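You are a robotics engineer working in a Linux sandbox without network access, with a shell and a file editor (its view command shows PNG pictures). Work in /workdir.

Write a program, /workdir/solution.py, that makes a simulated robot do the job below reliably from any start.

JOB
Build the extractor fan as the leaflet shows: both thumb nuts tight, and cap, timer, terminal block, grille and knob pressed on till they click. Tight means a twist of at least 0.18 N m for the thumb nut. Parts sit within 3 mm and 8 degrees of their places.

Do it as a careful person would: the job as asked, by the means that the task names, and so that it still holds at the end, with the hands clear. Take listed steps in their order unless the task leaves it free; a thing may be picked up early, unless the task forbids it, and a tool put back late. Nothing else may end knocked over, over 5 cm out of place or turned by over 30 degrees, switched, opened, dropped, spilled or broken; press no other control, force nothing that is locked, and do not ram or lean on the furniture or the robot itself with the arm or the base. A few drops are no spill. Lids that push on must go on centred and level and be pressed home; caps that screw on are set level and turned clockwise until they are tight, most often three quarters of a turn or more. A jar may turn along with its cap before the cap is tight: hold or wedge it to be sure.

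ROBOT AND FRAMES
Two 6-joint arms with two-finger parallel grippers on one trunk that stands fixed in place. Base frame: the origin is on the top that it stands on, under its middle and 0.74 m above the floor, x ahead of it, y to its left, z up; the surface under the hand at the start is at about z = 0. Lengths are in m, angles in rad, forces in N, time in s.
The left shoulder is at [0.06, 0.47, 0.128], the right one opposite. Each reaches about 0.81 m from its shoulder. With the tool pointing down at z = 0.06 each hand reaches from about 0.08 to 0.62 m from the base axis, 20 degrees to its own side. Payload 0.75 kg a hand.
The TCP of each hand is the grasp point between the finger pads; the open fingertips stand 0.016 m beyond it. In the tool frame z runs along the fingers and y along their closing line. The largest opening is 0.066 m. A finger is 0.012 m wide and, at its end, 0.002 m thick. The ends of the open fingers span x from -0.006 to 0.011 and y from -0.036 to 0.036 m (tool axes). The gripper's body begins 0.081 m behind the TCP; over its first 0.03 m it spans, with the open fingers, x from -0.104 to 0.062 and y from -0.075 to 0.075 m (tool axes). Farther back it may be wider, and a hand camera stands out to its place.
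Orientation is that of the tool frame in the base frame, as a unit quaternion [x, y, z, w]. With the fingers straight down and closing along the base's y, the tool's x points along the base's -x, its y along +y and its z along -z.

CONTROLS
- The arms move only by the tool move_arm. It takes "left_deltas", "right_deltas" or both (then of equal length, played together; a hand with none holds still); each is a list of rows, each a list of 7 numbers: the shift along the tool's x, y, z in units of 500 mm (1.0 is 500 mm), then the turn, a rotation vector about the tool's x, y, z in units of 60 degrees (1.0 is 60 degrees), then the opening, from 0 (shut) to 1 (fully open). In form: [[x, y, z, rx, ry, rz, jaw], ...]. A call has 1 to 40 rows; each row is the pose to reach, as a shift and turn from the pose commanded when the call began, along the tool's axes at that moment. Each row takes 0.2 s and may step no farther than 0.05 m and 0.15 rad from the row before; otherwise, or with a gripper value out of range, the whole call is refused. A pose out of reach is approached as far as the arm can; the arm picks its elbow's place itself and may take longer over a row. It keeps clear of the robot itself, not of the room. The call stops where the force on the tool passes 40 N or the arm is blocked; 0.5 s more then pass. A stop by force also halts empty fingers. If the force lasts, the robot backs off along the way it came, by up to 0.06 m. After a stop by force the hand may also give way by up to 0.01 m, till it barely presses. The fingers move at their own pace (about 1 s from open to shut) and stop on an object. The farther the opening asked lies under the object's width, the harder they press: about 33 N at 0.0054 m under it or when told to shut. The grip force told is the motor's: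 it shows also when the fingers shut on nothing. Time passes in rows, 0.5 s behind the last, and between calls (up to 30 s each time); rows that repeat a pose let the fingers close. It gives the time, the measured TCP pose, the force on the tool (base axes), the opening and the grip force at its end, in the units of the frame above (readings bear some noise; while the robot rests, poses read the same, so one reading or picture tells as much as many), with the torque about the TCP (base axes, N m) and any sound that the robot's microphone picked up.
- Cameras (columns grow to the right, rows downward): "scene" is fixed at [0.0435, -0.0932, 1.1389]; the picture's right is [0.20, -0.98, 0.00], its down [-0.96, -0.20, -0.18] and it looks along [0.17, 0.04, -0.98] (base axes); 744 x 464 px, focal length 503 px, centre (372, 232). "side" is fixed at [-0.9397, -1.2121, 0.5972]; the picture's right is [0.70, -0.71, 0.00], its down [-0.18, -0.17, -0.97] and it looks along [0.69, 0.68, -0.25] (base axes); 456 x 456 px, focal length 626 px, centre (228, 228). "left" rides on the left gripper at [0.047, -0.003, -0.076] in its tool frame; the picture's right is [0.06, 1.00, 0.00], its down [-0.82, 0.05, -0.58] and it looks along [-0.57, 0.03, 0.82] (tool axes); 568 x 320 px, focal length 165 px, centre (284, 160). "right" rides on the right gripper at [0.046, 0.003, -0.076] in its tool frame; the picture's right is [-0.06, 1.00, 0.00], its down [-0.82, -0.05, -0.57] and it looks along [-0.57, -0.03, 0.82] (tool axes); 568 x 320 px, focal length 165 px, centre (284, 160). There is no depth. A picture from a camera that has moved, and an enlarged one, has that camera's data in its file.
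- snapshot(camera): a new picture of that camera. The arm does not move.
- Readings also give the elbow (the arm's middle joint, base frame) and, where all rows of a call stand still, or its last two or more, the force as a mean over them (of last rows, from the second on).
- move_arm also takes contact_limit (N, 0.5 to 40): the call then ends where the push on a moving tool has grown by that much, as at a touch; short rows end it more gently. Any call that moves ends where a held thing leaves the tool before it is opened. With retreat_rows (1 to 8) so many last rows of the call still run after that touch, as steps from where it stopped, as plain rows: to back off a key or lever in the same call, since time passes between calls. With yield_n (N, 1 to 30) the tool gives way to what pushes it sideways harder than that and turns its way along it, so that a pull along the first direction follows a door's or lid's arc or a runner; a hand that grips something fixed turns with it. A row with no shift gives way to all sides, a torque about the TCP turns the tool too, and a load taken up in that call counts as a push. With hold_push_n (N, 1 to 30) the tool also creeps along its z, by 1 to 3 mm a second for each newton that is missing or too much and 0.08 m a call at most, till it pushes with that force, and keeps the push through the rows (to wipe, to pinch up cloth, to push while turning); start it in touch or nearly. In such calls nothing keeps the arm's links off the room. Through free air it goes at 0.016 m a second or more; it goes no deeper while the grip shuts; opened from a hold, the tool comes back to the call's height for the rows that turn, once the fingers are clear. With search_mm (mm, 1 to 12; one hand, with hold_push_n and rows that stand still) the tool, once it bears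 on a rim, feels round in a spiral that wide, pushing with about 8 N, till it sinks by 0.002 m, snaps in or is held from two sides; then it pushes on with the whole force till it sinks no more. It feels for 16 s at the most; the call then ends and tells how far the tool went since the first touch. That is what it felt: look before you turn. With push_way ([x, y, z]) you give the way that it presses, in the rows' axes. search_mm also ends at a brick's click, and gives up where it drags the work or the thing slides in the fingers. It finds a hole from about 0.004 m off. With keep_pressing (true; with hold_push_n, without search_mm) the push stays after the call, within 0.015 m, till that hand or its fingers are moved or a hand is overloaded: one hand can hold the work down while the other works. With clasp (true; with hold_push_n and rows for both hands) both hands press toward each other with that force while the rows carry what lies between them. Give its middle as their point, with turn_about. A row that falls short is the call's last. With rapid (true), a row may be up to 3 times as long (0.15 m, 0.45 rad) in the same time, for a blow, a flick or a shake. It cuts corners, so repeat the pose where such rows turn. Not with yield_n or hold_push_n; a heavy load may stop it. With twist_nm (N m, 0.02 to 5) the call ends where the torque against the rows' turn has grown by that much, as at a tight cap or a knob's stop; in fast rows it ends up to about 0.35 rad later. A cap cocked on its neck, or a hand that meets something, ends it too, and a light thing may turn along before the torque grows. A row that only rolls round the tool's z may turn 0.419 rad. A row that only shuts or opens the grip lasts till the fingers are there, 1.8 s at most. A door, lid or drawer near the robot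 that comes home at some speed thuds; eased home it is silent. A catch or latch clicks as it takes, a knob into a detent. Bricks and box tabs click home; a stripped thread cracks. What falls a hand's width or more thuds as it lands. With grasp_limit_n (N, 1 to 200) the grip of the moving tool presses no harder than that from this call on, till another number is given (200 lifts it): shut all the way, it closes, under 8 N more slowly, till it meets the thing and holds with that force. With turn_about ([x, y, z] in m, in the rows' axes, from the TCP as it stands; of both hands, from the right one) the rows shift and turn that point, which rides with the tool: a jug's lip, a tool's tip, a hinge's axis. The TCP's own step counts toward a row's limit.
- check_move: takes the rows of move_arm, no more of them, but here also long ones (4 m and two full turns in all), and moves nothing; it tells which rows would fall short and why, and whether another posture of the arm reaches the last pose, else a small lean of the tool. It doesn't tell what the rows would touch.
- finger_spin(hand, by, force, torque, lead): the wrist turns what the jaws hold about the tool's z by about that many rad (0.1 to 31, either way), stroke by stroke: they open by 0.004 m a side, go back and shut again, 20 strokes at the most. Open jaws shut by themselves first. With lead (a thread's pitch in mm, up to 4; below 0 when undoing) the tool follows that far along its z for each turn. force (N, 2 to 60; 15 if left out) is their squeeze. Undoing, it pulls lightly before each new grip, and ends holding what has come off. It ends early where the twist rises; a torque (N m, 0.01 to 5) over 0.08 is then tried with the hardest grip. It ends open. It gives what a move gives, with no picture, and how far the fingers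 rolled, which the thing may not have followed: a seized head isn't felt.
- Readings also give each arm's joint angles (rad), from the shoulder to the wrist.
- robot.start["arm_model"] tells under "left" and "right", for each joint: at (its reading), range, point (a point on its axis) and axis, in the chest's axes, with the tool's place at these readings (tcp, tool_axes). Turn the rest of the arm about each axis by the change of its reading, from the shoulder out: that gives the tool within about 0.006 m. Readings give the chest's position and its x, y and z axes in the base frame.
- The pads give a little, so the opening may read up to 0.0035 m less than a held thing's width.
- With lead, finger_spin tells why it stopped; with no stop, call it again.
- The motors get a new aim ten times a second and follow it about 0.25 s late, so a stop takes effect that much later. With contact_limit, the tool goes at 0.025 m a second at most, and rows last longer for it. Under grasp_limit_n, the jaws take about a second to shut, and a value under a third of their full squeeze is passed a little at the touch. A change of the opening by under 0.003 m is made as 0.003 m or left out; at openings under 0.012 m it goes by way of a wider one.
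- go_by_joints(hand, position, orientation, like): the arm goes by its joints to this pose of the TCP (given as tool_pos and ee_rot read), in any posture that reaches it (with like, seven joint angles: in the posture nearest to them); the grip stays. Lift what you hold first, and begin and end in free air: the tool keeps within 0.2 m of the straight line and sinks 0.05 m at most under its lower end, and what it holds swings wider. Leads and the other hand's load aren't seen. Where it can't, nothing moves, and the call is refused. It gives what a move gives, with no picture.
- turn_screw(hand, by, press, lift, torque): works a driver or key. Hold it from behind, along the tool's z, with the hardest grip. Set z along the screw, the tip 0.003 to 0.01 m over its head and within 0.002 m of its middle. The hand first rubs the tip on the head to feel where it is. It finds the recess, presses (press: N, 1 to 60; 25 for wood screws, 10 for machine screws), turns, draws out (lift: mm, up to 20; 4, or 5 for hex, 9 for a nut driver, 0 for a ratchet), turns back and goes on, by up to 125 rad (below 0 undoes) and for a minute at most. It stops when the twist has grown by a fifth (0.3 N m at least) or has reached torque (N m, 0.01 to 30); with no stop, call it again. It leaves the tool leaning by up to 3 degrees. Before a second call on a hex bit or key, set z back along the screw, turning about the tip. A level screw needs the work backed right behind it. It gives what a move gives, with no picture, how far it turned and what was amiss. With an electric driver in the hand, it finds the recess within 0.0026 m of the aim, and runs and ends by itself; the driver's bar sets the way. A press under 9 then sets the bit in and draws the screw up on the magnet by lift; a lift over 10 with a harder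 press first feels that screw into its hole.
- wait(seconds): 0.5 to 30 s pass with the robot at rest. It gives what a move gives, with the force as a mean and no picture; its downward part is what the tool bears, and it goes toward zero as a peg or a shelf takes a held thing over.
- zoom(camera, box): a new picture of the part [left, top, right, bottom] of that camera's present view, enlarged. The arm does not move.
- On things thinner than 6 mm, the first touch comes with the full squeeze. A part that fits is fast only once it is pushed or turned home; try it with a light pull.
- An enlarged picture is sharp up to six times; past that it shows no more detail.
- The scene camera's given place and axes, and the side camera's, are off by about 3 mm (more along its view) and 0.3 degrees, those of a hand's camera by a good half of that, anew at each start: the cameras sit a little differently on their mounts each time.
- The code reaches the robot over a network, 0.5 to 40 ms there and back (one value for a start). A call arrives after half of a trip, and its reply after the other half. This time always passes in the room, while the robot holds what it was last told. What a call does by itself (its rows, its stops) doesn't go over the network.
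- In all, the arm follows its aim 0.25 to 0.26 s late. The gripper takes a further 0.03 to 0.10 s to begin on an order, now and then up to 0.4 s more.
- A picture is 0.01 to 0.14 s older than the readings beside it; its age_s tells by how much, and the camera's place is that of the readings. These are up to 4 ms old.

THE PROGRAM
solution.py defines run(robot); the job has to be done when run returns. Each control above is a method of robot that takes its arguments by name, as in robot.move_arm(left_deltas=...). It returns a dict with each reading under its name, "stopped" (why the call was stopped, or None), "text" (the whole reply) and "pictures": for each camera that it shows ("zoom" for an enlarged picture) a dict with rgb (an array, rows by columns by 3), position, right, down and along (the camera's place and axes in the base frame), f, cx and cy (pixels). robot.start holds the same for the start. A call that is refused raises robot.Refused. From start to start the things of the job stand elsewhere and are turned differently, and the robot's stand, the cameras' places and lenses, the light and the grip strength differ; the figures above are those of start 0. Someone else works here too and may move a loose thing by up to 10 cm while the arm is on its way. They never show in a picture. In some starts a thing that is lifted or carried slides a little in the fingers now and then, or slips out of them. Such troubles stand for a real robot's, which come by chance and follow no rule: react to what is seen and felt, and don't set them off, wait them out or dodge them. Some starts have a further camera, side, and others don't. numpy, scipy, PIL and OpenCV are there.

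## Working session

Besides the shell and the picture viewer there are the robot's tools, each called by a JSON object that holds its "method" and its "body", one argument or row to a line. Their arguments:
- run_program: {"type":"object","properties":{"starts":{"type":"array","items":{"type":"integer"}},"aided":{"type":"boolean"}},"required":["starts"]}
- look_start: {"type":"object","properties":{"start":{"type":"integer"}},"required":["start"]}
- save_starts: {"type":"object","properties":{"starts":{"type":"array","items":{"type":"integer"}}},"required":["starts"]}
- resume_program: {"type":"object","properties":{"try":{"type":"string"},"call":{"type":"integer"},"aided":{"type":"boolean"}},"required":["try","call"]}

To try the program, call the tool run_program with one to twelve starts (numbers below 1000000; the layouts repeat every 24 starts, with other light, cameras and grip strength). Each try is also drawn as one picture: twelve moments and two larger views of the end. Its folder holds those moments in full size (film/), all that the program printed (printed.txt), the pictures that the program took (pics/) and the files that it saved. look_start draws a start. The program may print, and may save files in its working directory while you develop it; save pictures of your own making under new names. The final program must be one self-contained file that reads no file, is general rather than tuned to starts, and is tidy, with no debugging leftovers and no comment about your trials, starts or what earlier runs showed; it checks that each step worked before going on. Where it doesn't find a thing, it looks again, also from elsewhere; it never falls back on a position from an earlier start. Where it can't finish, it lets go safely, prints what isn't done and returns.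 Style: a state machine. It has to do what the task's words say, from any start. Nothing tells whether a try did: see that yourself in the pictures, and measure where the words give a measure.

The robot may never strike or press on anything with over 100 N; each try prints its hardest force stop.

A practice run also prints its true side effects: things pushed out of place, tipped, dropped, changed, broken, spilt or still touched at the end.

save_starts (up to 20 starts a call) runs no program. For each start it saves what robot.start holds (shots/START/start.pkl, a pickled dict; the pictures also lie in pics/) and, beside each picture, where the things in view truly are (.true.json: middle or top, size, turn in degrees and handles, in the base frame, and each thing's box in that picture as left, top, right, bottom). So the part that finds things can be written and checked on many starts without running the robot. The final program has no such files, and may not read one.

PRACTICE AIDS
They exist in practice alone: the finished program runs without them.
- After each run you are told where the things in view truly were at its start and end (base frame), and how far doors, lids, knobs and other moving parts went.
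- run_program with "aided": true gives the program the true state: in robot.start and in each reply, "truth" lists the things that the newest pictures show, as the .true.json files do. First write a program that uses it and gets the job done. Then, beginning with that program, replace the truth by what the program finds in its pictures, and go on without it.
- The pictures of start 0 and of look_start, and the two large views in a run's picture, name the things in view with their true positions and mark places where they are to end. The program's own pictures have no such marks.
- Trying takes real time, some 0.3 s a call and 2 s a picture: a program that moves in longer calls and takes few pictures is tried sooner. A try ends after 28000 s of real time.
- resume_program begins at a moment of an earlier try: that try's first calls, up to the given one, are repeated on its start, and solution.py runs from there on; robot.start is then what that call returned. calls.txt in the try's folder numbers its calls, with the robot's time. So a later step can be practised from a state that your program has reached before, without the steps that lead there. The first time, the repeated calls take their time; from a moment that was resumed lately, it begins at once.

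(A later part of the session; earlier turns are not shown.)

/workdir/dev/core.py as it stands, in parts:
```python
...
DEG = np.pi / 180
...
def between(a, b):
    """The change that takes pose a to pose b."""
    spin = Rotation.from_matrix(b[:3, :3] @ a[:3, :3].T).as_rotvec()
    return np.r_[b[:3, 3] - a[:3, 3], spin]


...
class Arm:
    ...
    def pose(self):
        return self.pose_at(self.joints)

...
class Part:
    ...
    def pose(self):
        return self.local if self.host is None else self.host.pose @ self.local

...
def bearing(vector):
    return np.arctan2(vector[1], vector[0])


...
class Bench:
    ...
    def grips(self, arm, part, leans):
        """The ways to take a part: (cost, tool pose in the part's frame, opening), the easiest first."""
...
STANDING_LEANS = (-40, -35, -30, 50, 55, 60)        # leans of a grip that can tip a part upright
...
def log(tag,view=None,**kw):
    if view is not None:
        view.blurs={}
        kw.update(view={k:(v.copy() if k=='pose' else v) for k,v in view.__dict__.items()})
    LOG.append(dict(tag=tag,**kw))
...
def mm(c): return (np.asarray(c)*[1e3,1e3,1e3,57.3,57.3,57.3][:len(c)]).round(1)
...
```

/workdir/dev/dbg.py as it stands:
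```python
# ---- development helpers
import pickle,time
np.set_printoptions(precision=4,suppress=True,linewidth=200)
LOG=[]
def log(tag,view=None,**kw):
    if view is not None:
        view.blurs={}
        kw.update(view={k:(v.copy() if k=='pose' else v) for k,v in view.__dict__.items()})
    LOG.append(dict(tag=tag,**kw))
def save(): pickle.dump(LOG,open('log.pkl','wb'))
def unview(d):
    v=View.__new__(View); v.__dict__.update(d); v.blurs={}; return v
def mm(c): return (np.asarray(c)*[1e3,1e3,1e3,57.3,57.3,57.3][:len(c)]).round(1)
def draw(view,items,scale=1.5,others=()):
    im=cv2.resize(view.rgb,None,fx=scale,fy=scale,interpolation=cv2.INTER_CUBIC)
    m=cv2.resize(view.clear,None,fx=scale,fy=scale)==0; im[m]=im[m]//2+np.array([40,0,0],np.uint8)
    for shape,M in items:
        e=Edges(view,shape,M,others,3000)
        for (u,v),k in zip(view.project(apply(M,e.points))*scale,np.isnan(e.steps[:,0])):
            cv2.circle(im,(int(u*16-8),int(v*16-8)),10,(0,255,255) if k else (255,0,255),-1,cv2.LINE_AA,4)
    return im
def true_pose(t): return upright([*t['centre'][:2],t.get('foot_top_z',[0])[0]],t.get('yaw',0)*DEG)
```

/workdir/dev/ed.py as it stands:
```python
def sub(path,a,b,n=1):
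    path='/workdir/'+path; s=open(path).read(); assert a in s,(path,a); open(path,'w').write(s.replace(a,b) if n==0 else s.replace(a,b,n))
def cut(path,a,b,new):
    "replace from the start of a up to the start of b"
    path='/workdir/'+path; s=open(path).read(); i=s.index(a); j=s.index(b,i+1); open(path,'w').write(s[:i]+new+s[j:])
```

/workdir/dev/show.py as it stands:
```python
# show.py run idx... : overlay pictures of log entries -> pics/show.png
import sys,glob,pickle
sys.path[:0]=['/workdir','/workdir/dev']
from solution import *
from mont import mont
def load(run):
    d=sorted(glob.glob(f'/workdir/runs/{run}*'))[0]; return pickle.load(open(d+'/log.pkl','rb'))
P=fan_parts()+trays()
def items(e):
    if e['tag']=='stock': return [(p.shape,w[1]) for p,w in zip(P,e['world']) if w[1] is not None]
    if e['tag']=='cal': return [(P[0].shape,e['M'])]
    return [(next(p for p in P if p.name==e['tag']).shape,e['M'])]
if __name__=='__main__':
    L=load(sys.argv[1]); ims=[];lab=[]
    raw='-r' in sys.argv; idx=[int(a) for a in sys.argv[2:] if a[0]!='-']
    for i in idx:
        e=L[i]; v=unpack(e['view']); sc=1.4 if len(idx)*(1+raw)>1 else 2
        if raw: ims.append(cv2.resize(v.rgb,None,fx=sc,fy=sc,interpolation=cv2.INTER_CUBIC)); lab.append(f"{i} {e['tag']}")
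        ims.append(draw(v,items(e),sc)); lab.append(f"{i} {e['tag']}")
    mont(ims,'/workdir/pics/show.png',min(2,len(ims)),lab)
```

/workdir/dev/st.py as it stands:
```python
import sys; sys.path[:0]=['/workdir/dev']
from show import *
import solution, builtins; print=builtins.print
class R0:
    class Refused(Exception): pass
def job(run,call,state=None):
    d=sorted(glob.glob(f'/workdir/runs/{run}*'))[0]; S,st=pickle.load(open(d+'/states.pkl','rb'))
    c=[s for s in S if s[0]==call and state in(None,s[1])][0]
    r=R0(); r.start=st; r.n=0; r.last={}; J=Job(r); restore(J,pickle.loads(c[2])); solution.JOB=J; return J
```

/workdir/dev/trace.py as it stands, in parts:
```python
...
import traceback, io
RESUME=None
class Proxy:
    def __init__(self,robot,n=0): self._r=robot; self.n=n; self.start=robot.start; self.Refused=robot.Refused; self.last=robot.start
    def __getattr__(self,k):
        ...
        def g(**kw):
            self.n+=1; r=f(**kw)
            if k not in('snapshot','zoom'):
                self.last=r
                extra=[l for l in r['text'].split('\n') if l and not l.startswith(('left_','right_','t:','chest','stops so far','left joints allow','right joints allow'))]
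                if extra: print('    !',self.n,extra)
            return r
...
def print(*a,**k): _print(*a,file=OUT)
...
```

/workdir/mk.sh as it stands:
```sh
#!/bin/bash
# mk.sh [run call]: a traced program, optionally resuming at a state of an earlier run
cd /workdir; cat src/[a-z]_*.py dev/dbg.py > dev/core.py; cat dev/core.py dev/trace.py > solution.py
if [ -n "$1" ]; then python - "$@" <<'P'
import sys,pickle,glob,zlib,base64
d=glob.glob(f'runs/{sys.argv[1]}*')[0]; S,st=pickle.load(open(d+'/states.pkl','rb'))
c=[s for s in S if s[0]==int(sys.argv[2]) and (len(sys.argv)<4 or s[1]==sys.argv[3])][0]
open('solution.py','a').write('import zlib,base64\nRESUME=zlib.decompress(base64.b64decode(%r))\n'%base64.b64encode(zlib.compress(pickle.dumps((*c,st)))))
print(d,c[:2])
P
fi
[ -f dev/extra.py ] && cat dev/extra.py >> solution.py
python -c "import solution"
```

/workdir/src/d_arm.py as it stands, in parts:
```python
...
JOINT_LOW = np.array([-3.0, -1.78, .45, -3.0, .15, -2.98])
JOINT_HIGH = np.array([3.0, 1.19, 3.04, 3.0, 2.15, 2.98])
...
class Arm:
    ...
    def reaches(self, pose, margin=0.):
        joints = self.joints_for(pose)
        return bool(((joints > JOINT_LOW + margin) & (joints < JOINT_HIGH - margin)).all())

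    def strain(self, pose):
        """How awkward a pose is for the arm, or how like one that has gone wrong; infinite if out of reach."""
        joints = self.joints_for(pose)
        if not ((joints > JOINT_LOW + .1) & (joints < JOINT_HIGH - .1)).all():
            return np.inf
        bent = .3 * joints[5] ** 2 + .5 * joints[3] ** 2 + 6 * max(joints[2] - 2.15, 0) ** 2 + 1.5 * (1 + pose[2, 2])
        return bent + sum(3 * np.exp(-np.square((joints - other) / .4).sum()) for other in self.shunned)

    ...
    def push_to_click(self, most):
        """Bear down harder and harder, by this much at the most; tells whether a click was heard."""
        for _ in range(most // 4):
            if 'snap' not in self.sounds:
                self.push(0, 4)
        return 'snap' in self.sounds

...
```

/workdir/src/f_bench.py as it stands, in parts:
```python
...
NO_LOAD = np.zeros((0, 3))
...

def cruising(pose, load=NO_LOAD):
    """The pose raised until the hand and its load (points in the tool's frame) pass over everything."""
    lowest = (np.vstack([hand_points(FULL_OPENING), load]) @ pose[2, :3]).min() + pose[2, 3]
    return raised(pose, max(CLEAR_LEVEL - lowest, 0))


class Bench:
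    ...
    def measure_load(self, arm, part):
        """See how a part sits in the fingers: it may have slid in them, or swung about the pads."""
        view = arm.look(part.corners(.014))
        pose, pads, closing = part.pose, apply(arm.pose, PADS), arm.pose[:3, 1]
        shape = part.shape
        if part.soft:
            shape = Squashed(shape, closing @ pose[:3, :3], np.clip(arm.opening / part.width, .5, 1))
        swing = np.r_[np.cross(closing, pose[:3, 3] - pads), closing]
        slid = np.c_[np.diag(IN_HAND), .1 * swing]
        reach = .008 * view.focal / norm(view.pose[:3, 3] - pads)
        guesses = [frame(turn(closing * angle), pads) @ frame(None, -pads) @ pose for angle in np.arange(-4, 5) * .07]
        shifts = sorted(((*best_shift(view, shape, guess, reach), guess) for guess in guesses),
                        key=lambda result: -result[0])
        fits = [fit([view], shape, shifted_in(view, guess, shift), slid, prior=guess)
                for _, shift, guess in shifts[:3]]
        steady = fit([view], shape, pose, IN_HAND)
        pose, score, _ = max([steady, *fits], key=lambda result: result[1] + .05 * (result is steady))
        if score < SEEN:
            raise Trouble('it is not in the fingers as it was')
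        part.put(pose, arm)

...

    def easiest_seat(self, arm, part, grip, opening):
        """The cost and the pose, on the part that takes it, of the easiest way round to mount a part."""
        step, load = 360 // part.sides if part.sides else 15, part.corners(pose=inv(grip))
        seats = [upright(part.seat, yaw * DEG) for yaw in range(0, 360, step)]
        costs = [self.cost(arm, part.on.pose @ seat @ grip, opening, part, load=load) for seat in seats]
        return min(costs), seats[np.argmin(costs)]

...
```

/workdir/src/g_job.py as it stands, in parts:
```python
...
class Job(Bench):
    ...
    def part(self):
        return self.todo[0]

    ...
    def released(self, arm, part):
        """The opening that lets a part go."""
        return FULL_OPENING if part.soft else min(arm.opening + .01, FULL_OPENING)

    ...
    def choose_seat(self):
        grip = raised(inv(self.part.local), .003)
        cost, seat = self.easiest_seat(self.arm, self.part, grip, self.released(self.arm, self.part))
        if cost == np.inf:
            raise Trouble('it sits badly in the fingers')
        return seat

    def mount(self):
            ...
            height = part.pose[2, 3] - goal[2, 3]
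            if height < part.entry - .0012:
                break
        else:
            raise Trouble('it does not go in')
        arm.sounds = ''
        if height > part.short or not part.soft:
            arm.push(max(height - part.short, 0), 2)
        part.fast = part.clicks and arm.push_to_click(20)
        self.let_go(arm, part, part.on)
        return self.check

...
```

View /workdir/pics/show.png

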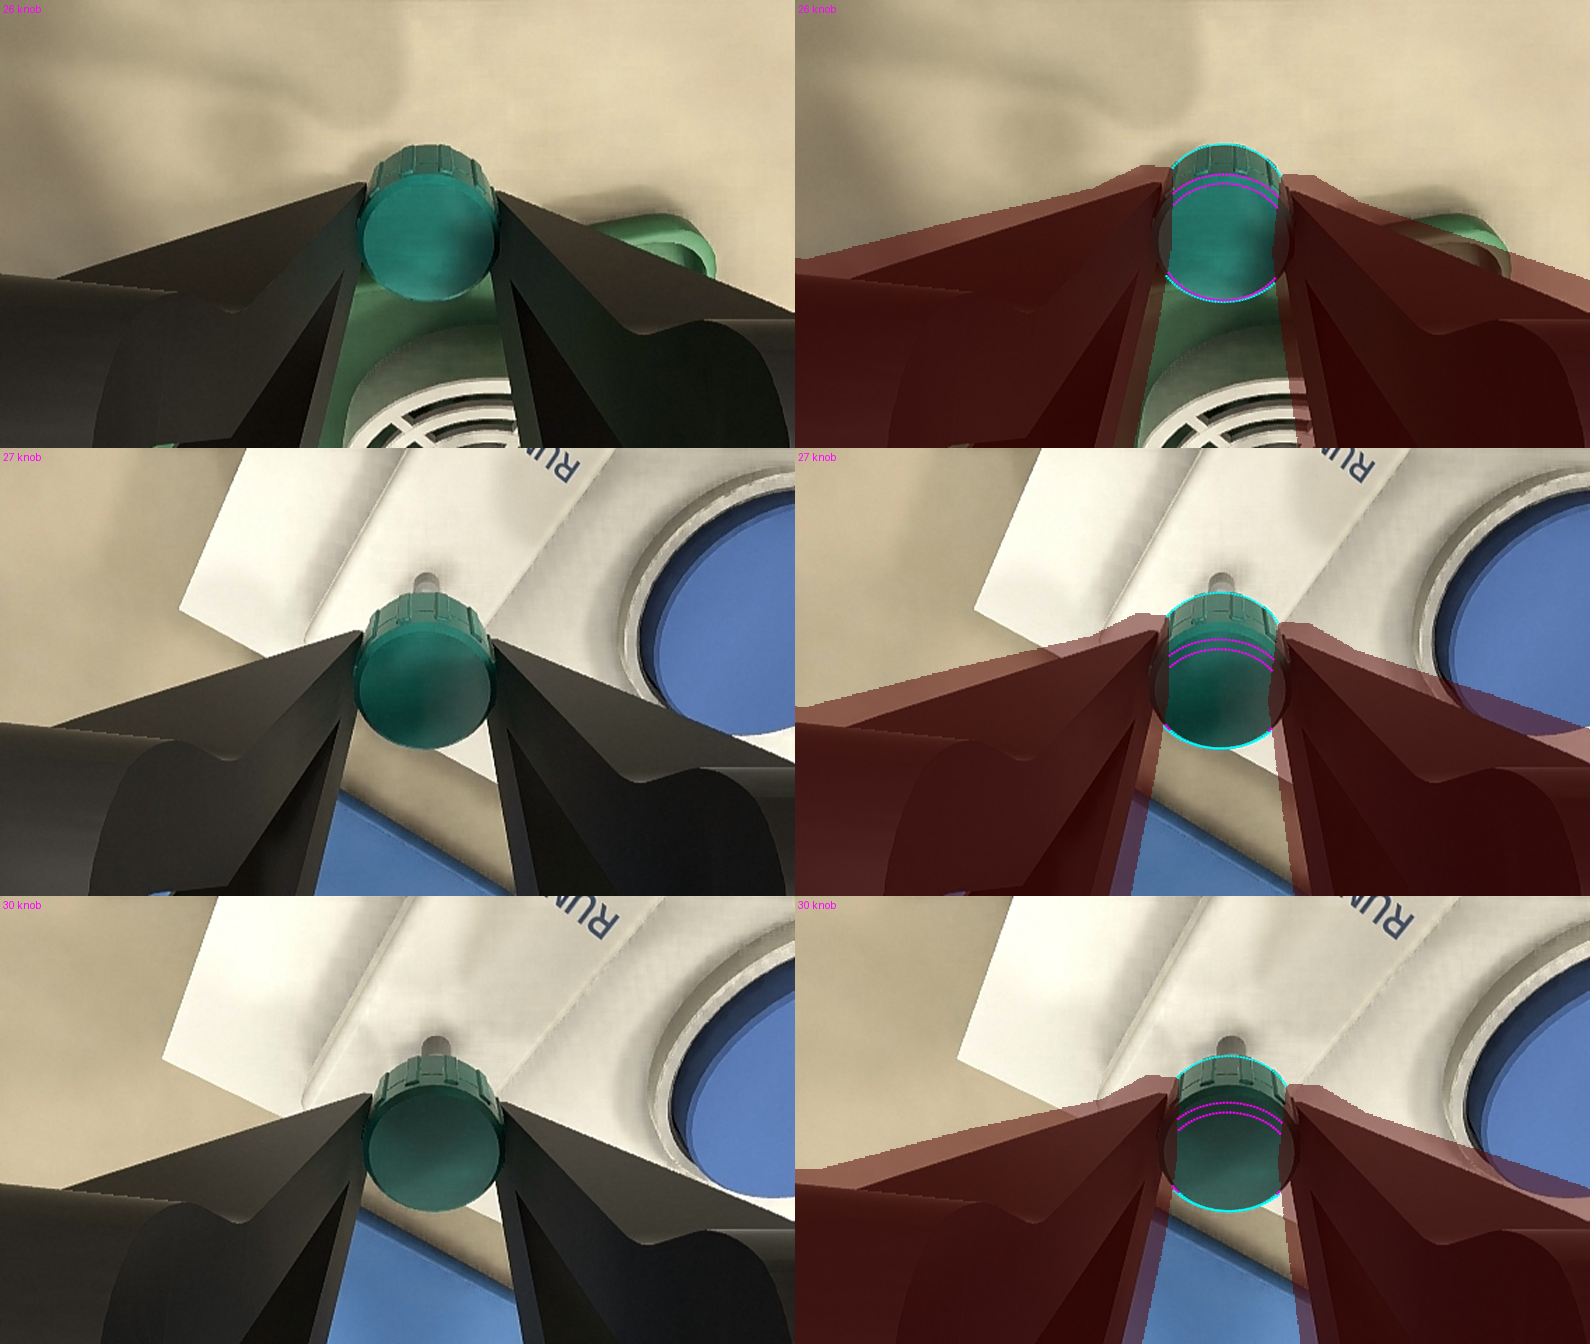

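```bash
cd /workdir && python - <<'P'
import sys; sys.path[:0]=['/workdir/dev']
from ed import *
sub('src/f_bench.py',"""        pose, score, _ = max([steady, *fits], key=lambda result: result[1] + .05 * (result is steady))
""","""        pose, score, _ = max([steady, *fits], key=lambda result: result[1] + .05 * (result is steady)
                             - .8 * abs(between(part.pose, result[0])[3:] @ closing))
""")
sub('src/d_arm.py','def strain(self, pose):','def strain(self, pose, margin=.15):')
sub('src/d_arm.py','(joints > JOINT_LOW + .1) & (joints < JOINT_HIGH - .1)','(joints > JOINT_LOW + margin) & (joints < JOINT_HIGH - margin)')
sub('src/f_bench.py','''load=NO_LOAD):
        """How awkward a pose of the hand is; infinite where it can't be had."""
        strain = arm.strain(pose)
        if strain == np.inf or not arm.reaches(cruising(pose, load), .08):''','''load=NO_LOAD, margin=.15):
        """How awkward a pose of the hand is; infinite where it can't be had."""
        strain = arm.strain(pose, margin)
        if strain == np.inf or not arm.reaches(cruising(pose, load), margin):''')
sub('src/f_bench.py','def easiest_seat(self, arm, part, grip, opening):','def easiest_seat(self, arm, part, grip, opening, margin=.15):')
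sub('src/f_bench.py','opening, part, load=load) for seat','opening, part, load=load, margin=margin) for seat')
sub('src/g_job.py','grip, self.released(self.arm, self.part))','grip, self.released(self.arm, self.part), .02)')
sub('src/g_job.py','arm.push_to_click(20)','arm.push_to_click(24)')
P
./mk.sh
```

```text
(no output)
```

{"method": "run_program", "body": {
  "starts": [1,2,3,4,5,6],
  "aided": true
}}

```text
start 1: the program ran to its end; ended at 5021 s after 3387 calls; force stops 0; side effects: none; picture: runs/028_start1/film.png
truly, at the start (base frame, m): fan back plate middle [0.397, 0.138, 0.04], turned -167.0 degrees; fan motor middle [0.437, 0.349, 0.03], turned -90.0 degrees; impeller middle [0.419, 0.482, 0.014], turned -90.0 degrees; capacitor middle [0.186, 0.36, 0.019], turned -42.0 degrees; fan hood middle [0.407, -0.124, 0.047], turned -90.0 degrees; filter pad middle [0.264, -0.189, 0.013], turned -90.0 degrees; spinner cap middle [0.44, 0.4, 0.011], turned -9.0 degrees; timer module middle [0.357, 0.338, 0.02], turned -90.0 degrees; terminal block middle [0.202, 0.306, 0.008], turned -116.0 degrees; thumb nut middle [0.173, -0.148, 0.008], turned 17.0 degrees; thumb nut middle [0.232, -0.126, 0.012], turned 148.0 degrees; round grille middle [0.279, 0.498, 0.022], turned -42.0 degrees; timer knob middle [0.33, 0.416, 0.011], turned -14.0 degrees; bathroom cleaner spray middle [0.437, -0.672, 0.25], turned -8.0 degrees; purple face cloth middle [0.347, -0.383, 0.018], its own corners [[0.353, -0.374, 0.003], [0.462, -0.329, 0.003], [0.301, -0.455, 0.003], [0.203, -0.339, 0.004]], 34% lying open; sanitiser spray middle [0.308, -0.681, 0.25], turned -5.0 degrees
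truly, at the end (base frame, m): fan back plate middle [0.276, 0.112, 0.04], turned 180.0 degrees; fan motor middle [0.299, 0.112, 0.031], turned -126.0 degrees; impeller middle [0.299, 0.112, 0.039], turned -139.0 degrees; capacitor middle [0.21, 0.114, 0.024], turned -57.0 degrees; fan hood middle [0.407, -0.124, 0.047], turned -90.0 degrees; filter pad middle [0.264, -0.189, 0.013], turned -90.0 degrees; spinner cap middle [0.299, 0.112, 0.055], turned -42.0 degrees; timer module middle [0.21, 0.069, 0.021], turned 180.0 degrees; terminal block middle [0.21, 0.145, 0.019], turned -180.0 degrees; thumb nut middle [0.173, -0.148, 0.008], turned 17.0 degrees; thumb nut middle [0.232, -0.126, 0.012], turned 148.0 degrees; round grille middle [0.279, 0.498, 0.022], turned -42.0 degrees; timer knob middle [0.33, 0.416, 0.011], turned -14.0 degrees; purple face cloth middle [0.347, -0.383, 0.018], its own corners [[0.353, -0.374, 0.003], [0.462, -0.329, 0.003], [0.301, -0.455, 0.003], [0.203, -0.339, 0.004]], 34% lying open; bathroom cleaner spray middle [0.437, -0.672, 0.25], turned -8.0 degrees; green parts tray middle [0.362, 0.423, 0.006], turned -90.0 degrees
hood: there is no way to take it
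hood: there is no way to take it
hood: there is no way to take it
hood: there is no way to take it
hood: there is no way to take it
hood: there is no way to take it
hood: there is no way to take it
Not done: hood, thumb nut, thumb nut, filter pad, knob, grille
 left: ['hood', 'thumb nut', 'thumb nut', 'filter pad', 'knob', 'grille']

start 2: the program ran to its end; ended at 240 s after 135 calls; force stops 1, the hardest at 46 N; side effects: none; picture: runs/028_start2/film.png
truly, at the start (base frame, m): fan back plate middle [0.325, 0.096, 0.04], turned -74.0 degrees; fan motor middle [0.42, 0.28, 0.03], turned -90.0 degrees; impeller middle [0.403, 0.413, 0.014], turned -90.0 degrees; capacitor middle [0.166, 0.307, 0.019], turned -161.0 degrees; fan hood middle [0.4, -0.175, 0.047], turned -90.0 degrees; filter pad middle [0.083, -0.176, 0.009], turned 136.0 degrees; spinner cap middle [0.29, 0.291, 0.011], turned -83.0 degrees; timer module middle [0.34, 0.27, 0.02], turned -90.0 degrees; terminal block middle [0.237, 0.332, 0.012], turned 170.0 degrees; thumb nut middle [0.157, -0.136, 0.008], turned -90.0 degrees; thumb nut middle [0.24, -0.167, 0.012], turned 8.0 degrees; round grille middle [0.28, 0.434, 0.022], turned -52.0 degrees; timer knob middle [0.198, 0.407, 0.007], turned 34.0 degrees; purple face cloth middle [0.347, -0.433, 0.018], its own corners [[0.353, -0.424, 0.003], [0.462, -0.379, 0.003], [0.301, -0.505, 0.003], [0.203, -0.389, 0.004]], 34% lying open; bathroom cleaner spray middle [0.437, -0.722, 0.25], turned -8.0 degrees; sanitiser spray middle [0.308, -0.731, 0.25], turned -5.0 degrees
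truly, at the end (base frame, m): fan back plate middle [0.265, 0.095, 0.04], turned 180.0 degrees; fan motor middle [0.289, 0.095, 0.031], turned -112.0 degrees; impeller middle [0.403, 0.413, 0.014], turned -90.0 degrees; capacitor middle [0.166, 0.307, 0.019], turned -161.0 degrees; fan hood middle [0.4, -0.175, 0.047], turned -90.0 degrees; filter pad middle [0.083, -0.176, 0.009], turned 136.0 degrees; spinner cap middle [0.29, 0.291, 0.011], turned -83.0 degrees; timer module middle [0.34, 0.27, 0.02], turned -90.0 degrees; terminal block middle [0.237, 0.332, 0.012], turned 170.0 degrees; thumb nut middle [0.157, -0.136, 0.008], turned -90.0 degrees; thumb nut middle [0.24, -0.167, 0.012], turned 8.0 degrees; round grille middle [0.28, 0.434, 0.022], turned -52.0 degrees; timer knob middle [0.198, 0.407, 0.007], turned 34.0 degrees; purple face cloth middle [0.347, -0.433, 0.018], its own corners [[0.353, -0.424, 0.003], [0.462, -0.379, 0.003], [0.301, -0.505, 0.003], [0.203, -0.389, 0.004]], 34% lying open; green parts tray middle [0.345, 0.355, 0.006], turned -90.0 degrees; sanitiser spray middle [0.308, -0.731, 0.25], turned -5.0 degrees
back plate: it is not in the fingers as it was
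back plate: stopped in row 3 (left hand): the force on the tool passed its limit at 46 N (the readings are from after the stop); the commanded pose is now the measured one
impeller: it is not where it was seen
impeller: it is not in sight
impeller: it is not in sight
impeller: it is not in sight
impeller: it is not in sight
impeller: it is not in sight
impeller: it is not in sight
Not done: impeller, cap, terminal block, capacitor, timer, hood, thumb nut, thumb nut, filter pad, knob, grille
 left: ['impeller', 'cap', 'terminal block', 'capacitor', 'timer', 'hood', 'thumb nut', 'thumb nut', 'filter pad', 'knob', 'grille']

start 3: the program ran to its end; ended at 1404 s after 835 calls; force stops 0; side effects: none; picture: runs/028_start3/film.png
truly, at the start (base frame, m): fan back plate middle [0.264, 0.093, 0.04], turned -156.0 degrees; fan motor middle [0.414, 0.3, 0.03], turned -94.0 degrees; impeller middle [0.406, 0.434, 0.014], turned -94.0 degrees; capacitor middle [0.168, 0.351, 0.019], turned 52.0 degrees; fan hood middle [0.409, -0.171, 0.047], turned -90.0 degrees; filter pad middle [0.267, -0.236, 0.013], turned -90.0 degrees; spinner cap middle [0.363, 0.354, 0.011], turned -94.0 degrees; timer module middle [0.305, 0.303, 0.017], turned -68.0 degrees; terminal block middle [0.169, 0.284, 0.008], turned -37.0 degrees; thumb nut middle [0.179, -0.072, 0.008], turned -89.0 degrees; thumb nut middle [0.189, -0.149, 0.008], turned -49.0 degrees; round grille middle [0.283, 0.45, 0.022], turned -94.0 degrees; timer knob middle [0.313, 0.362, 0.011], turned -94.0 degrees; purple face cloth middle [0.347, -0.433, 0.018], its own corners [[0.353, -0.424, 0.003], [0.462, -0.379, 0.003], [0.301, -0.505, 0.003], [0.203, -0.389, 0.004]], 34% lying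 open; bathroom cleaner spray middle [0.437, -0.722, 0.25], turned -8.0 degrees; sanitiser spray middle [0.308, -0.731, 0.25], turned -5.0 degrees
truly, at the end (base frame, m): fan back plate middle [0.278, 0.095, 0.04], turned -180.0 degrees; fan motor middle [0.302, 0.096, 0.031], turned -116.0 degrees; impeller middle [0.302, 0.096, 0.039], turned -160.0 degrees; capacitor middle [0.212, 0.097, 0.024], turned 33.0 degrees; fan hood middle [0.277, 0.095, 0.047], turned -180.0 degrees; filter pad middle [0.267, -0.236, 0.013], turned -90.0 degrees; spinner cap middle [0.302, 0.096, 0.055], turned -133.0 degrees; timer module middle [0.212, 0.052, 0.021], turned 180.0 degrees; terminal block middle [0.212, 0.128, 0.019], turned -180.0 degrees; thumb nut middle [0.196, 0.157, 0.074], turned -120.0 degrees; thumb nut middle [0.36, 0.033, 0.074], turned -88.0 degrees; round grille middle [0.283, 0.45, 0.022], turned -94.0 degrees; timer knob middle [0.313, 0.362, 0.011], turned -94.0 degrees; purple face cloth middle [0.347, -0.433, 0.018], its own corners [[0.353, -0.424, 0.003], [0.462, -0.379, 0.003], [0.301, -0.505, 0.003], [0.203, -0.389, 0.004]], 34% lying open; green parts tray middle [0.345, 0.38, 0.006], turned -94.0 degrees; bathroom cleaner spray middle [0.437, -0.722, 0.25], turned -8.0 degrees
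thumb nut: stopped in row 3 (left hand): the held thing left the tool; the commanded pose is now the measured one
thumb nut: it is not where it was seen
thumb nut: it is not in sight
thumb nut: it is not in sight
thumb nut: it is not in sight
thumb nut: it is not in sight
thumb nut: it is not in sight
Not done: thumb nut, filter pad, knob, grille
 left: ['thumb nut', 'filter pad', 'knob', 'grille']

start 4: the program ran to its end; ended at 23717 s after 16864 calls; force stops 0; side effects: none; picture: runs/028_start4/film.png
truly, at the start (base frame, m): fan back plate middle [0.396, 0.079, 0.04], turned 171.0 degrees; fan motor middle [0.421, 0.3, 0.03], turned -89.0 degrees; impeller middle [0.401, 0.433, 0.014], turned -89.0 degrees; capacitor middle [0.176, 0.289, 0.019], turned 118.0 degrees; fan hood middle [0.4, -0.175, 0.047], turned -90.0 degrees; filter pad middle [0.258, -0.24, 0.013], turned -90.0 degrees; spinner cap middle [0.415, 0.359, 0.011], turned -12.0 degrees; timer module middle [0.355, 0.293, 0.017], turned -70.0 degrees; terminal block middle [0.276, 0.278, 0.012], turned -166.0 degrees; thumb nut middle [0.166, -0.197, 0.008], turned -135.0 degrees; thumb nut middle [0.152, -0.09, 0.008], turned 147.0 degrees; round grille middle [0.292, 0.426, 0.022], turned 12.0 degrees; timer knob middle [0.315, 0.353, 0.011], turned -89.0 degrees; purple face cloth middle [0.347, -0.433, 0.018], its own corners [[0.353, -0.424, 0.003], [0.462, -0.379, 0.003], [0.301, -0.505, 0.003], [0.203, -0.389, 0.004]], 34% lying open; bathroom cleaner spray middle [0.437, -0.722, 0.25], turned -8.0 degrees; sanitiser spray middle [0.308, -0.731, 0.25], turned -5.0 degrees
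truly, at the end (base frame, m): fan back plate middle [0.281, 0.098, 0.04], turned -179.0 degrees; fan motor middle [0.305, 0.098, 0.031], turned -116.0 degrees; impeller middle [0.305, 0.099, 0.039], turned -139.0 degrees; capacitor middle [0.176, 0.289, 0.019], turned 118.0 degrees; fan hood middle [0.4, -0.175, 0.047], turned -90.0 degrees; filter pad middle [0.258, -0.24, 0.013], turned -90.0 degrees; spinner cap middle [0.305, 0.098, 0.055], turned -57.0 degrees; timer module middle [0.355, 0.293, 0.017], turned -148.0 degrees; terminal block middle [0.41, 0.201, 0.012], turned -123.0 degrees; thumb nut middle [0.166, -0.197, 0.008], turned -135.0 degrees; thumb nut middle [0.152, -0.09, 0.008], turned 147.0 degrees; round grille middle [0.292, 0.426, 0.022], turned 12.0 degrees; timer knob middle [0.315, 0.353, 0.011], turned -89.0 degrees; purple face cloth middle [0.347, -0.433, 0.018], its own corners [[0.353, -0.424, 0.003], [0.462, -0.379, 0.003], [0.301, -0.505, 0.003], [0.203, -0.389, 0.004]], 34% lying open; green parts tray middle [0.344, 0.374, 0.006], turned -89.0 degrees; bathroom cleaner spray middle [0.437, -0.722, 0.25], turned -8.0 degrees
terminal block: the terminal block is not where it was
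terminal block: the fingers did not close on it
terminal block: the fingers did not close on it
terminal block: the fingers did not close on it
terminal block: the fingers did not close on it
terminal block: the fingers did not close on it
terminal block: the fingers did not close on it
Not done: terminal block, capacitor, timer, hood, thumb nut, thumb nut, filter pad, knob, grille
 left: ['terminal block', 'capacitor', 'timer', 'hood', 'thumb nut', 'thumb nut', 'filter pad', 'knob', 'grille']

start 5: the program ran to its end; ended at 396 s after 242 calls; force stops 0; side effects: none; picture: runs/028_start5/film.png
truly, at the start (base frame, m): fan back plate middle [0.29, 0.1, 0.04], turned -26.0 degrees; fan motor middle [0.439, 0.29, 0.03], turned -87.0 degrees; impeller middle [0.416, 0.423, 0.014], turned -87.0 degrees; capacitor middle [0.285, 0.274, 0.023], turned -87.0 degrees; fan hood middle [0.4, -0.175, 0.047], turned -90.0 degrees; filter pad middle [0.258, -0.24, 0.013], turned -90.0 degrees; spinner cap middle [0.382, 0.338, 0.011], turned -87.0 degrees; timer module middle [0.36, 0.277, 0.02], turned -87.0 degrees; terminal block middle [0.196, 0.296, 0.008], turned 95.0 degrees; thumb nut middle [0.24, -0.149, 0.012], turned 41.0 degrees; thumb nut middle [0.16, -0.101, 0.008], turned 24.0 degrees; round grille middle [0.292, 0.425, 0.022], turned -87.0 degrees; timer knob middle [0.313, 0.332, 0.011], turned -116.0 degrees; purple face cloth middle [0.347, -0.433, 0.018], its own corners [[0.353, -0.424, 0.003], [0.462, -0.379, 0.003], [0.301, -0.505, 0.003], [0.203, -0.389, 0.004]], 34% lying open; bathroom cleaner spray middle [0.437, -0.722, 0.25], turned -8.0 degrees; sanitiser spray middle [0.308, -0.731, 0.25], turned -5.0 degrees
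truly, at the end (base frame, m): fan back plate middle [0.281, 0.096, 0.04], turned 180.0 degrees; fan motor middle [0.305, 0.096, 0.031], turned -112.0 degrees; impeller middle [0.304, 0.096, 0.039], turned -134.0 degrees; capacitor middle [0.285, 0.274, 0.023], turned -87.0 degrees; fan hood middle [0.4, -0.175, 0.047], turned -90.0 degrees; filter pad middle [0.258, -0.24, 0.013], turned -90.0 degrees; spinner cap middle [0.305, 0.096, 0.055], turned -121.0 degrees; timer module middle [0.36, 0.277, 0.02], turned -87.0 degrees; terminal block middle [0.215, 0.129, 0.019], turned 180.0 degrees; thumb nut middle [0.24, -0.149, 0.012], turned 41.0 degrees; thumb nut middle [0.16, -0.101, 0.008], turned 24.0 degrees; round grille middle [0.292, 0.425, 0.022], turned -87.0 degrees; timer knob middle [0.313, 0.332, 0.011], turned -116.0 degrees; purple face cloth middle [0.347, -0.433, 0.018], its own corners [[0.353, -0.424, 0.003], [0.462, -0.379, 0.003], [0.301, -0.505, 0.003], [0.203, -0.389, 0.004]], 34% lying open; green parts tray middle [0.361, 0.362, 0.006], turned -87.0 degrees; bathroom cleaner spray middle [0.437, -0.722, 0.25], turned -8.0 degrees
capacitor: it is not where it was seen
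capacitor: it is not where it was seen
capacitor: it is not where it was seen
capacitor: it is not in sight
capacitor: it is not in sight
capacitor: it is not in sight
capacitor: it is not in sight
Not done: capacitor, timer, hood, thumb nut, thumb nut, filter pad, knob, grille
 left: ['capacitor', 'timer', 'hood', 'thumb nut', 'thumb nut', 'filter pad', 'knob', 'grille']

start 6: the program ran to its end; ended at 385 s after 232 calls; force stops 0; side effects: none; picture: runs/028_start6/film.png
truly, at the start (base frame, m): fan back plate middle [0.357, 0.142, 0.04], turned 19.0 degrees; fan motor middle [0.42, 0.33, 0.03], turned -90.0 degrees; impeller middle [0.418, 0.48, 0.014], turned -125.0 degrees; capacitor middle [0.265, 0.32, 0.023], turned -90.0 degrees; fan hood middle [0.408, -0.116, 0.047], turned -87.0 degrees; filter pad middle [0.27, -0.19, 0.013], turned -87.0 degrees; spinner cap middle [0.364, 0.353, 0.011], turned 0.0 degrees; timer module middle [0.313, 0.334, 0.017], turned -18.0 degrees; terminal block middle [0.169, 0.376, 0.008], turned 24.0 degrees; thumb nut middle [0.187, -0.153, 0.008], turned -41.0 degrees; thumb nut middle [0.165, -0.038, 0.008], turned -161.0 degrees; round grille middle [0.279, 0.471, 0.022], turned -90.0 degrees; timer knob middle [0.315, 0.385, 0.011], turned -90.0 degrees; bathroom cleaner spray middle [0.437, -0.672, 0.25], turned -8.0 degrees; purple face cloth middle [0.347, -0.383, 0.018], its own corners [[0.353, -0.374, 0.003], [0.462, -0.329, 0.003], [0.301, -0.455, 0.003], [0.203, -0.339, 0.004]], 34% lying open; sanitiser spray middle [0.308, -0.681, 0.25], turned -5.0 degrees
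truly, at the end (base frame, m): fan back plate middle [0.271, 0.109, 0.04], turned 179.0 degrees; fan motor middle [0.295, 0.109, 0.031], turned -112.0 degrees; impeller middle [0.295, 0.109, 0.039], turned 180.0 degrees; capacitor middle [0.265, 0.32, 0.023], turned -90.0 degrees; fan hood middle [0.408, -0.116, 0.047], turned -87.0 degrees; filter pad middle [0.27, -0.19, 0.013], turned -87.0 degrees; spinner cap middle [0.295, 0.109, 0.055], turned -40.0 degrees; timer module middle [0.313, 0.334, 0.017], turned 86.0 degrees; terminal block middle [0.206, 0.143, 0.019], turned 179.0 degrees; thumb nut middle [0.187, -0.153, 0.008], turned -41.0 degrees; thumb nut middle [0.165, -0.038, 0.008], turned -161.0 degrees; round grille middle [0.279, 0.471, 0.022], turned -90.0 degrees; timer knob middle [0.315, 0.385, 0.011], turned -90.0 degrees; purple face cloth middle [0.347, -0.383, 0.018], its own corners [[0.353, -0.374, 0.003], [0.462, -0.329, 0.003], [0.301, -0.455, 0.003], [0.203, -0.339, 0.004]], 34% lying open; sanitiser spray middle [0.308, -0.681, 0.25], turned -5.0 degrees; bathroom cleaner spray middle [0.437, -0.672, 0.25], turned -8.0 degrees
capacitor: it is not where it was seen
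capacitor: it is not in sight
capacitor: it is not in sight
capacitor: it is not where it was seen
capacitor: it is not in sight
capacitor: it is not in sight
capacitor: it is not in sight
Not done: capacitor, timer, hood, thumb nut, thumb nut, filter pad, knob, grille
 left: ['capacitor', 'timer', 'hood', 'thumb nut', 'thumb nut', 'filter pad', 'knob', 'grille']
```

```bash
cd /workdir; ls runs | tail -6
```

```text
028_start1
028_start2
028_start3
028_start4
028_start5
028_start6
```

```bash
cd /workdir && for s in 1 2 3 4 5 6; do stat -c '%y %n' runs/028_start$s/trace.txt runs/028_start$s/film.png; done; du -sh runs/028*; df -h . | tail -1; python - <<'P'
import sys; sys.path[:0]=['/workdir/dev']
from ed import *
sub('dev/trace.py',"            self.n+=1; r=f(**kw)\n","            self.n+=1; self.k=getattr(self,'kk',0)\n            if self.n>MAXCALLS or time.time()-T0>MAXTIME: print('CAPPED'); raise SystemExit\n            r=f(**kw)\n".replace("; self.k=getattr(self,'kk',0)",""))
sub('dev/trace.py',"RESUME=None\n","RESUME=None\nMAXCALLS,MAXTIME,T0=1700,2400,time.time()\n")
P
grep -c . runs/028_start4/trace.txt; grep -n "^\[" runs/028_start4/trace.txt | sed -n '20,60p' | cut -c1-80 | tr '\n' ';'
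```

```text
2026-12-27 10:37:46.141748258 +0000 runs/028_start1/trace.txt
1970-01-01 00:00:00.000000000 +0000 runs/028_start1/film.png
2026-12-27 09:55:29.726463947 +0000 runs/028_start2/trace.txt
1970-01-01 00:00:00.000000000 +0000 runs/028_start2/film.png
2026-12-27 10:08:43.995888086 +0000 runs/028_start3/trace.txt
1970-01-01 00:00:00.000000000 +0000 runs/028_start3/film.png
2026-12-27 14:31:47.112287367 +0000 runs/028_start4/trace.txt
1970-01-01 00:00:00.000000000 +0000 runs/028_start4/film.png
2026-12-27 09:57:00.496294232 +0000 runs/028_start5/trace.txt
1970-01-01 00:00:00.000000000 +0000 runs/028_start5/film.png
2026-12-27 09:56:52.013210027 +0000 runs/028_start6/trace.txt
1970-01-01 00:00:00.000000000 +0000 runs/028_start6/film.png
263M	runs/028_start1
31M	runs/028_start2
72M	runs/028_start3
1.4G	runs/028_start4
36M	runs/028_start5
37M	runs/028_start6
/dev/vda        252G  5.1G   77G   7% /
10872
81:[153] inspect cap t=248;83:[155] plan cap t=252;84:[155] pick cap t=252;89:[163] mount cap t=263;98:[179] check cap t=282;102:[181] survey terminal block t=282;104:[183] inspect terminal block t=287;106:[185] find_top terminal block t=291;108:[187] plan terminal block t=296;109:[187] pick terminal block t=296;112:[191] recover terminal block t=309;113:[191] survey terminal block t=309;115:[194] inspect terminal block t=316;117:[196] find_top terminal block t=319;119:[198] plan terminal block t=325;120:[198] pick terminal block t=325;125:[206] relay terminal block t=338;130:[217] inspect terminal block t=353;132:[219] find_top terminal block t=356;134:[221] plan terminal block t=360;135:[221] pick terminal block t=360;140:[229] relay terminal block t=376;145:[240] inspect terminal block t=389;147:[242] find_top terminal block t=392;149:[244] plan terminal block t=396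;150:[244] pick terminal block t=396;155:[252] relay terminal block t=415;160:[263] inspect terminal block t=428;162:[265] find_top terminal block t=431;164:[267] plan terminal block t=435;165:[267] pick terminal block t=435;170:[275] relay terminal block t=449;175:[287] inspect terminal block t=463;177:[289] find_top terminal block t=466;179:[291] plan terminal block t=470;180:[291] pick terminal block t=470;185:[299] relay terminal block t=485;190:[310] inspect terminal block t=499;192:[312] find_top terminal block t=502;194:[314] plan terminal block t=506;195:[314] pick terminal block t=506;
```

```bash
cd /workdir && sed -n '102,150p' runs/028_start4/trace.txt | cut -c1-150; echo; grep "^\[.*\(relay\|mount\|recover\)" runs/028_start1/trace.txt | awk '{print $2,$3}' | uniq -c | tr '\n' ';'; python - <<'P'
import pickle
for s in (4,1):
    f=f'/workdir/runs/028_start{s}/log.pkl'
    import os
    if s==4:
        L=pickle.load(open(f,'rb')); pickle.dump(L[:140],open(f,'wb'))
P
rm -rf runs/028_start4/pics; du -sh runs/028_start4
```

```text
[181] survey terminal block t=282
    stock 59 []
[183] inspect terminal block t=287
    rec 60 terminal block 0.75 [-2.  -1.  10.9] tilt 89
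[185] find_top terminal block t=291
    see 61 terminal block 0.55 [ 0.7 -0.1 -2.1 -0.1  0.   0.3]
[187] plan terminal block t=296
[187] pick terminal block t=296
    see 62 terminal block 0.03 0.05 [0. 0. 0. 0. 0. 0.]
terminal block: the terminal block is not where it was
[191] recover terminal block t=309
[191] survey terminal block t=309
    stock 63 [('terminal block', [252.0, 381.0])]
[194] inspect terminal block t=316
    rec 64 terminal block 0.75 [-2.3 -1.2 10.4] tilt 89
[196] find_top terminal block t=319
    see 65 terminal block 0.48 [ 0.5 -0.5 -1.9 -0.1 -0.   0.1]
[198] plan terminal block t=325
[198] pick terminal block t=325
    see 66 terminal block 0.54 [ 0.   0.5  0.8 -0.2 -0.1 -0.2]
    settle 3 [-0.5 -0.4  0.4 -0.3  0.1 -0.2]
    grip 0.023 27.9
    load 67 terminal block 0.78 (0.75) [-0.5  0.2  1.5 -0.  -0.2  0.1]
[206] relay terminal block t=338
    load 68 terminal block 0.78 (0.77) [-0.7  0.3 -0.1  0.1 -0.  -0.3]
    load 69 terminal block 0.75 (0.72) [ 0.2 -0.4  0.1 -0.  -0.2  0.3]
    settle 3 [-0.8  0.  -0.1  0.2 -0.   0.1]
    push 1.9 1.5 [-0.3 -0.1 -1.7 -0.  -0.1  0. ]  [1.3, -0.4, 6.2]
[217] inspect terminal block t=353
    rec 70 terminal block 0.79 [-0.8  0.3  9.6] tilt 90
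[219] find_top terminal block t=356
    see 71 terminal block 0.62 [-1.   0.4  0.6  0.   0.   0.1]
[221] plan terminal block t=360
[221] pick terminal block t=360
    see 72 terminal block 0.48 [ 0.9 -0.4 -0.9 -0.  -0.2 -0.3]
    settle 3 [-0.5  0.3  0.7 -0.  -0.1 -0.1]
    grip 0.023 27.9
    load 73 terminal block 0.71 (0.77) [-0.8  0.5  1.1  0.  -0.3 -0.2]
[229] relay terminal block t=376
    load 74 terminal block 0.74 (0.74) [-0.1  0.2  0.1  0.1 -0.  -0.1]
    load 75 terminal block 0.75 (0.76) [ 0.   0.1 -0.2 -0.  -0.3  0.3]
    settle 3 [ 0.4  0.1 -0.2  0.1  0.1  0.2]
    push 1.7 1.5 [ 0.8 -0.4 -1.6 -0.  -0.1  0.1]  [2.8, -0.8, 12.0]
[240] inspect terminal block t=389
    rec 76 terminal block 0.77 [-0.3  0.1  9.8] tilt 89
[242] find_top terminal block t=392
    see 77 terminal block 0.62 [-0.9  0.4  0.5  0.   0.   0.2]
[244] plan terminal block t=396
[244] pick terminal block t=396

      1 mount motor;      1 mount impeller;      1 mount cap;    131 relay terminal;      1 mount terminal;      1 mount capacitor;      1 mount timer;      6 recover hood;65M	runs/028_start4
```

```bash
cd /workdir && python - <<'P'
import pickle
for s in (4,1):
    f=f'/workdir/runs/028_start{s}/states.pkl'; S,st=pickle.load(open(f,'rb'))
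    pickle.dump(([x for x in S if x[0]<400 or s==1 and x[0]>3200],st),open(f,'wb'))
P
./mk.sh; python - <<'P'
import sys,time; sys.path[:0]=['/workdir/dev']
from st import *
for c in (198,221,244,267):
    J=job('028_start4',c,'plan'); p=J.part
    print(c,mm(p.middle),'axis bearing',round(bearing(p.pose[:3,2])/DEG),'from shoulder',round(bearing(p.middle-J.left.shoulder)/DEG), p.pose[2,:3].round(2))
    for cost,g,o in J.grips(J.left,p,STANDING_LEANS): print('   ',round(cost,1),(g[:3,2]).round(2),o)
P
```

```text
198 [253.7 365.3  12.5] axis bearing 104 from shoulder -28 [ 0. -1. -0.]
    3.3 [-0.    0.87  0.5 ] 0.036000000000000004
    3.4 [-0.    0.82  0.57] 0.036000000000000004
    3.4 [-0.    0.77  0.64] 0.036000000000000004
    6.6 [-0.    0.64  0.77] 0.036000000000000004
    8.3 [0.5  0.87 0.  ] 0.04
    8.8 [0.57 0.82 0.  ] 0.04
    9.5 [0.64 0.77 0.  ] 0.04
    12.1 [0.77 0.64 0.  ] 0.04
    12.6 [0.82 0.57 0.  ] 0.04
221 [357.2 380.8  14.2] axis bearing 164 from shoulder -17 [ 0. -1.  0.]
    3.4 [-0.    0.87  0.5 ] 0.036000000000000004
    5.9 [ 0.5   0.87 -0.  ] 0.04
    5.9 [-0.5   0.87 -0.  ] 0.04
    5.9 [ 0.57  0.82 -0.  ] 0.04
    6.1 [ 0.64  0.77 -0.  ] 0.04
    6.2 [-0.57  0.82 -0.  ] 0.04
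    6.8 [-0.64  0.77 -0.  ] 0.04
    10.1 [-0.77  0.64 -0.  ] 0.04
    12.2 [-0.82  0.57 -0.  ] 0.04
244 [360.  380.4  14.3] axis bearing 164 from shoulder -17 [ 0. -1.  0.]
    4.1 [-0.    0.87  0.5 ] 0.036000000000000004
    5.8 [-0.5   0.87 -0.  ] 0.04
    5.9 [ 0.5   0.87 -0.  ] 0.04
    5.9 [-0.57  0.82 -0.  ] 0.04
    6.0 [ 0.57  0.82 -0.  ] 0.04
    6.1 [ 0.64  0.77 -0.  ] 0.04
    6.2 [-0.64  0.77 -0.  ] 0.04
    9.1 [-0.77  0.64 -0.  ] 0.04
    10.5 [-0.82  0.57 -0.  ] 0.04
267 [359.6 380.4  14.3] axis bearing 165 from shoulder -17 [ 0. -1.  0.]
    4.0 [-0.    0.87  0.5 ] 0.036000000000000004
    5.8 [-0.5   0.87 -0.  ] 0.04
    5.9 [ 0.5   0.87 -0.  ] 0.04
    6.0 [ 0.57  0.82 -0.  ] 0.04
    6.0 [-0.57  0.82 -0.  ] 0.04
    6.1 [ 0.64  0.77 -0.  ] 0.04
    6.3 [-0.64  0.77 -0.  ] 0.04
    9.3 [-0.77  0.64 -0.  ] 0.04
    10.8 [-0.82  0.57 -0.  ] 0.04
```

```bash
cd /workdir && grep -v "^    \(settle\|push\)" runs/028_start2/trace.txt | cut -c1-170 | head -52; grep -A4 "inspect capacitor" runs/028_start5/trace.txt | cut -c1-150 | head -12;  grep -B2 -A2 "inspect capacitor" runs/028_start6/trace.txt | cut -c1-150 | head -12
```

```text
[0] survey back plate t=0
    stock 0 []
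[2] learn_left back plate t=2
    cal [0.5 0.5 0.6 0.4 0.6 0.3 0.4] [ 4.1 -3.9 -0.   0.  -0.   0.1]
    cal [0.5 0.5 0.6 0.4 0.6 0.5 0.5 0.4] [ 4.2 -3.9 -0.  -0.  -0.   0.1]
[21] survey back plate t=56
    stock 9 []
[22] place_plate back plate t=56
    see 10 back plate 0.65 [-0.2 -0.2 -0.1 -0.  -0.  -0.1]
    grip 0.0025 32.8
    load 11 back plate 0.16 (0.18) [0. 0. 0. 0. 0. 0.]
back plate: it is not in the fingers as it was
[30] recover back plate t=77
    load 12 back plate 0.16 (0.18) [-0. -0. -0.  0.  0.  0.]
    ! 37 ['stopped in row 3 (left hand): the force on the tool passed its limit at 46 N (the readings are from after the stop); the commanded pose is now the measured one
back plate: stopped in row 3 (left hand): the force on the tool passed its limit at 46 N (the readings are from after the stop); the commanded pose is now the measured on
[37] recover back plate t=87
    regain [-2.1 17.9 10.4 -0.9 -1.6  0.4]
    load 13 back plate 0.16 (0.26) [ 1.5  3.4  8.1 -0.4 -1.1 -0.5]
[49] survey back plate t=105
    stock 14 []
[51] place_plate back plate t=110
    see 15 back plate 0.67 [ 1.2 -2.1 -0.1 -0.  -0.   1. ]
    grip 0.0025 33.3
    load 16 back plate 0.70 (0.70) [ 0.2  0.6  0.2  0.1 -0.  -0.1]
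    load 17 back plate 0.72 (0.72) [ 0.1  0.2  0.3  0.   0.1 -0.1]
    see 18 back plate 0.70 [ 0.3  0.3 -0.2  0.   0.  -0.3]
back plate: in place
[73] survey motor t=142
    stock 19 []
[76] learn_right motor t=148
    cal [0.8 0.5 0.7 0.8 0.5 0.8 0.7] [ 0. -0.  0. -0. -0. -0.]
    cal [0.4 0.5 0.7 0.6 0.6 1.5 0.9 0.9] [ 0.  0. -0. -0. -0. -0.]
[94] survey motor t=186
    stock 28 []
[96] inspect motor t=191
    rec 29 motor 0.49 [-1.9 -1.  24.8] tilt 0
[98] plan motor t=194
[98] pick motor t=194
    see 30 motor 0.51 [-0.4  0.6  1.5 -0.  -0.1  0. ]
    grip 0.041 33.0
    load 31 motor 0.54 (0.55) [ 0.3 -0.4  0.5 -0.1 -0.1  0. ]
[107] mount motor t=207
    load 32 motor 0.49 (0.49) [-0.3  0.3  0.6  0.2  0.1 -0. ]
    see 33 back plate 0.67 [ 0.2  0.  -0.   0.  -0.  -0. ]
    see 34 back plate 0.56 [-0.3 -0.1  0.   0.  -0.   0. ]
    load 35 motor 0.46 (0.46) [ 0.4 -0.1 -0.7  0.  -0.1 -0. ]
[122] check motor t=226
    see 36 back plate 0.58 [ 0.1 -0.3 -0.1 -0.   0.  -0. ]
    see 37 motor 0.55 [-0.2  0.1  0.7  0.  -0.2  0. ]
motor: in place
[124] survey impeller t=226
[227] inspect capacitor t=368
    rec 73 capacitor 0.17 [ 0.2 -1.2 18.9] tilt 0
capacitor: it is not where it was seen
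[229] recover capacitor t=372
[229] survey capacitor t=372
--
[231] inspect capacitor t=376
    rec 75 capacitor 0.12 [-12.9  -4.4  19.5] tilt 0
capacitor: it is not where it was seen
[233] recover capacitor t=380
[233] survey capacitor t=380
--
[215] survey capacitor t=358
    stock 70 []
[218] inspect capacitor t=364
    rec 71 capacitor 0.12 [-0.8 -0.8 19.1] tilt 0
capacitor: it is not where it was seen
--
[223] survey capacitor t=371
    stock 74 []
[224] inspect capacitor t=371
    rec 75 capacitor 0.10 [ 9.3 -1.1 19.3] tilt 0
capacitor: it is not where it was seen
```

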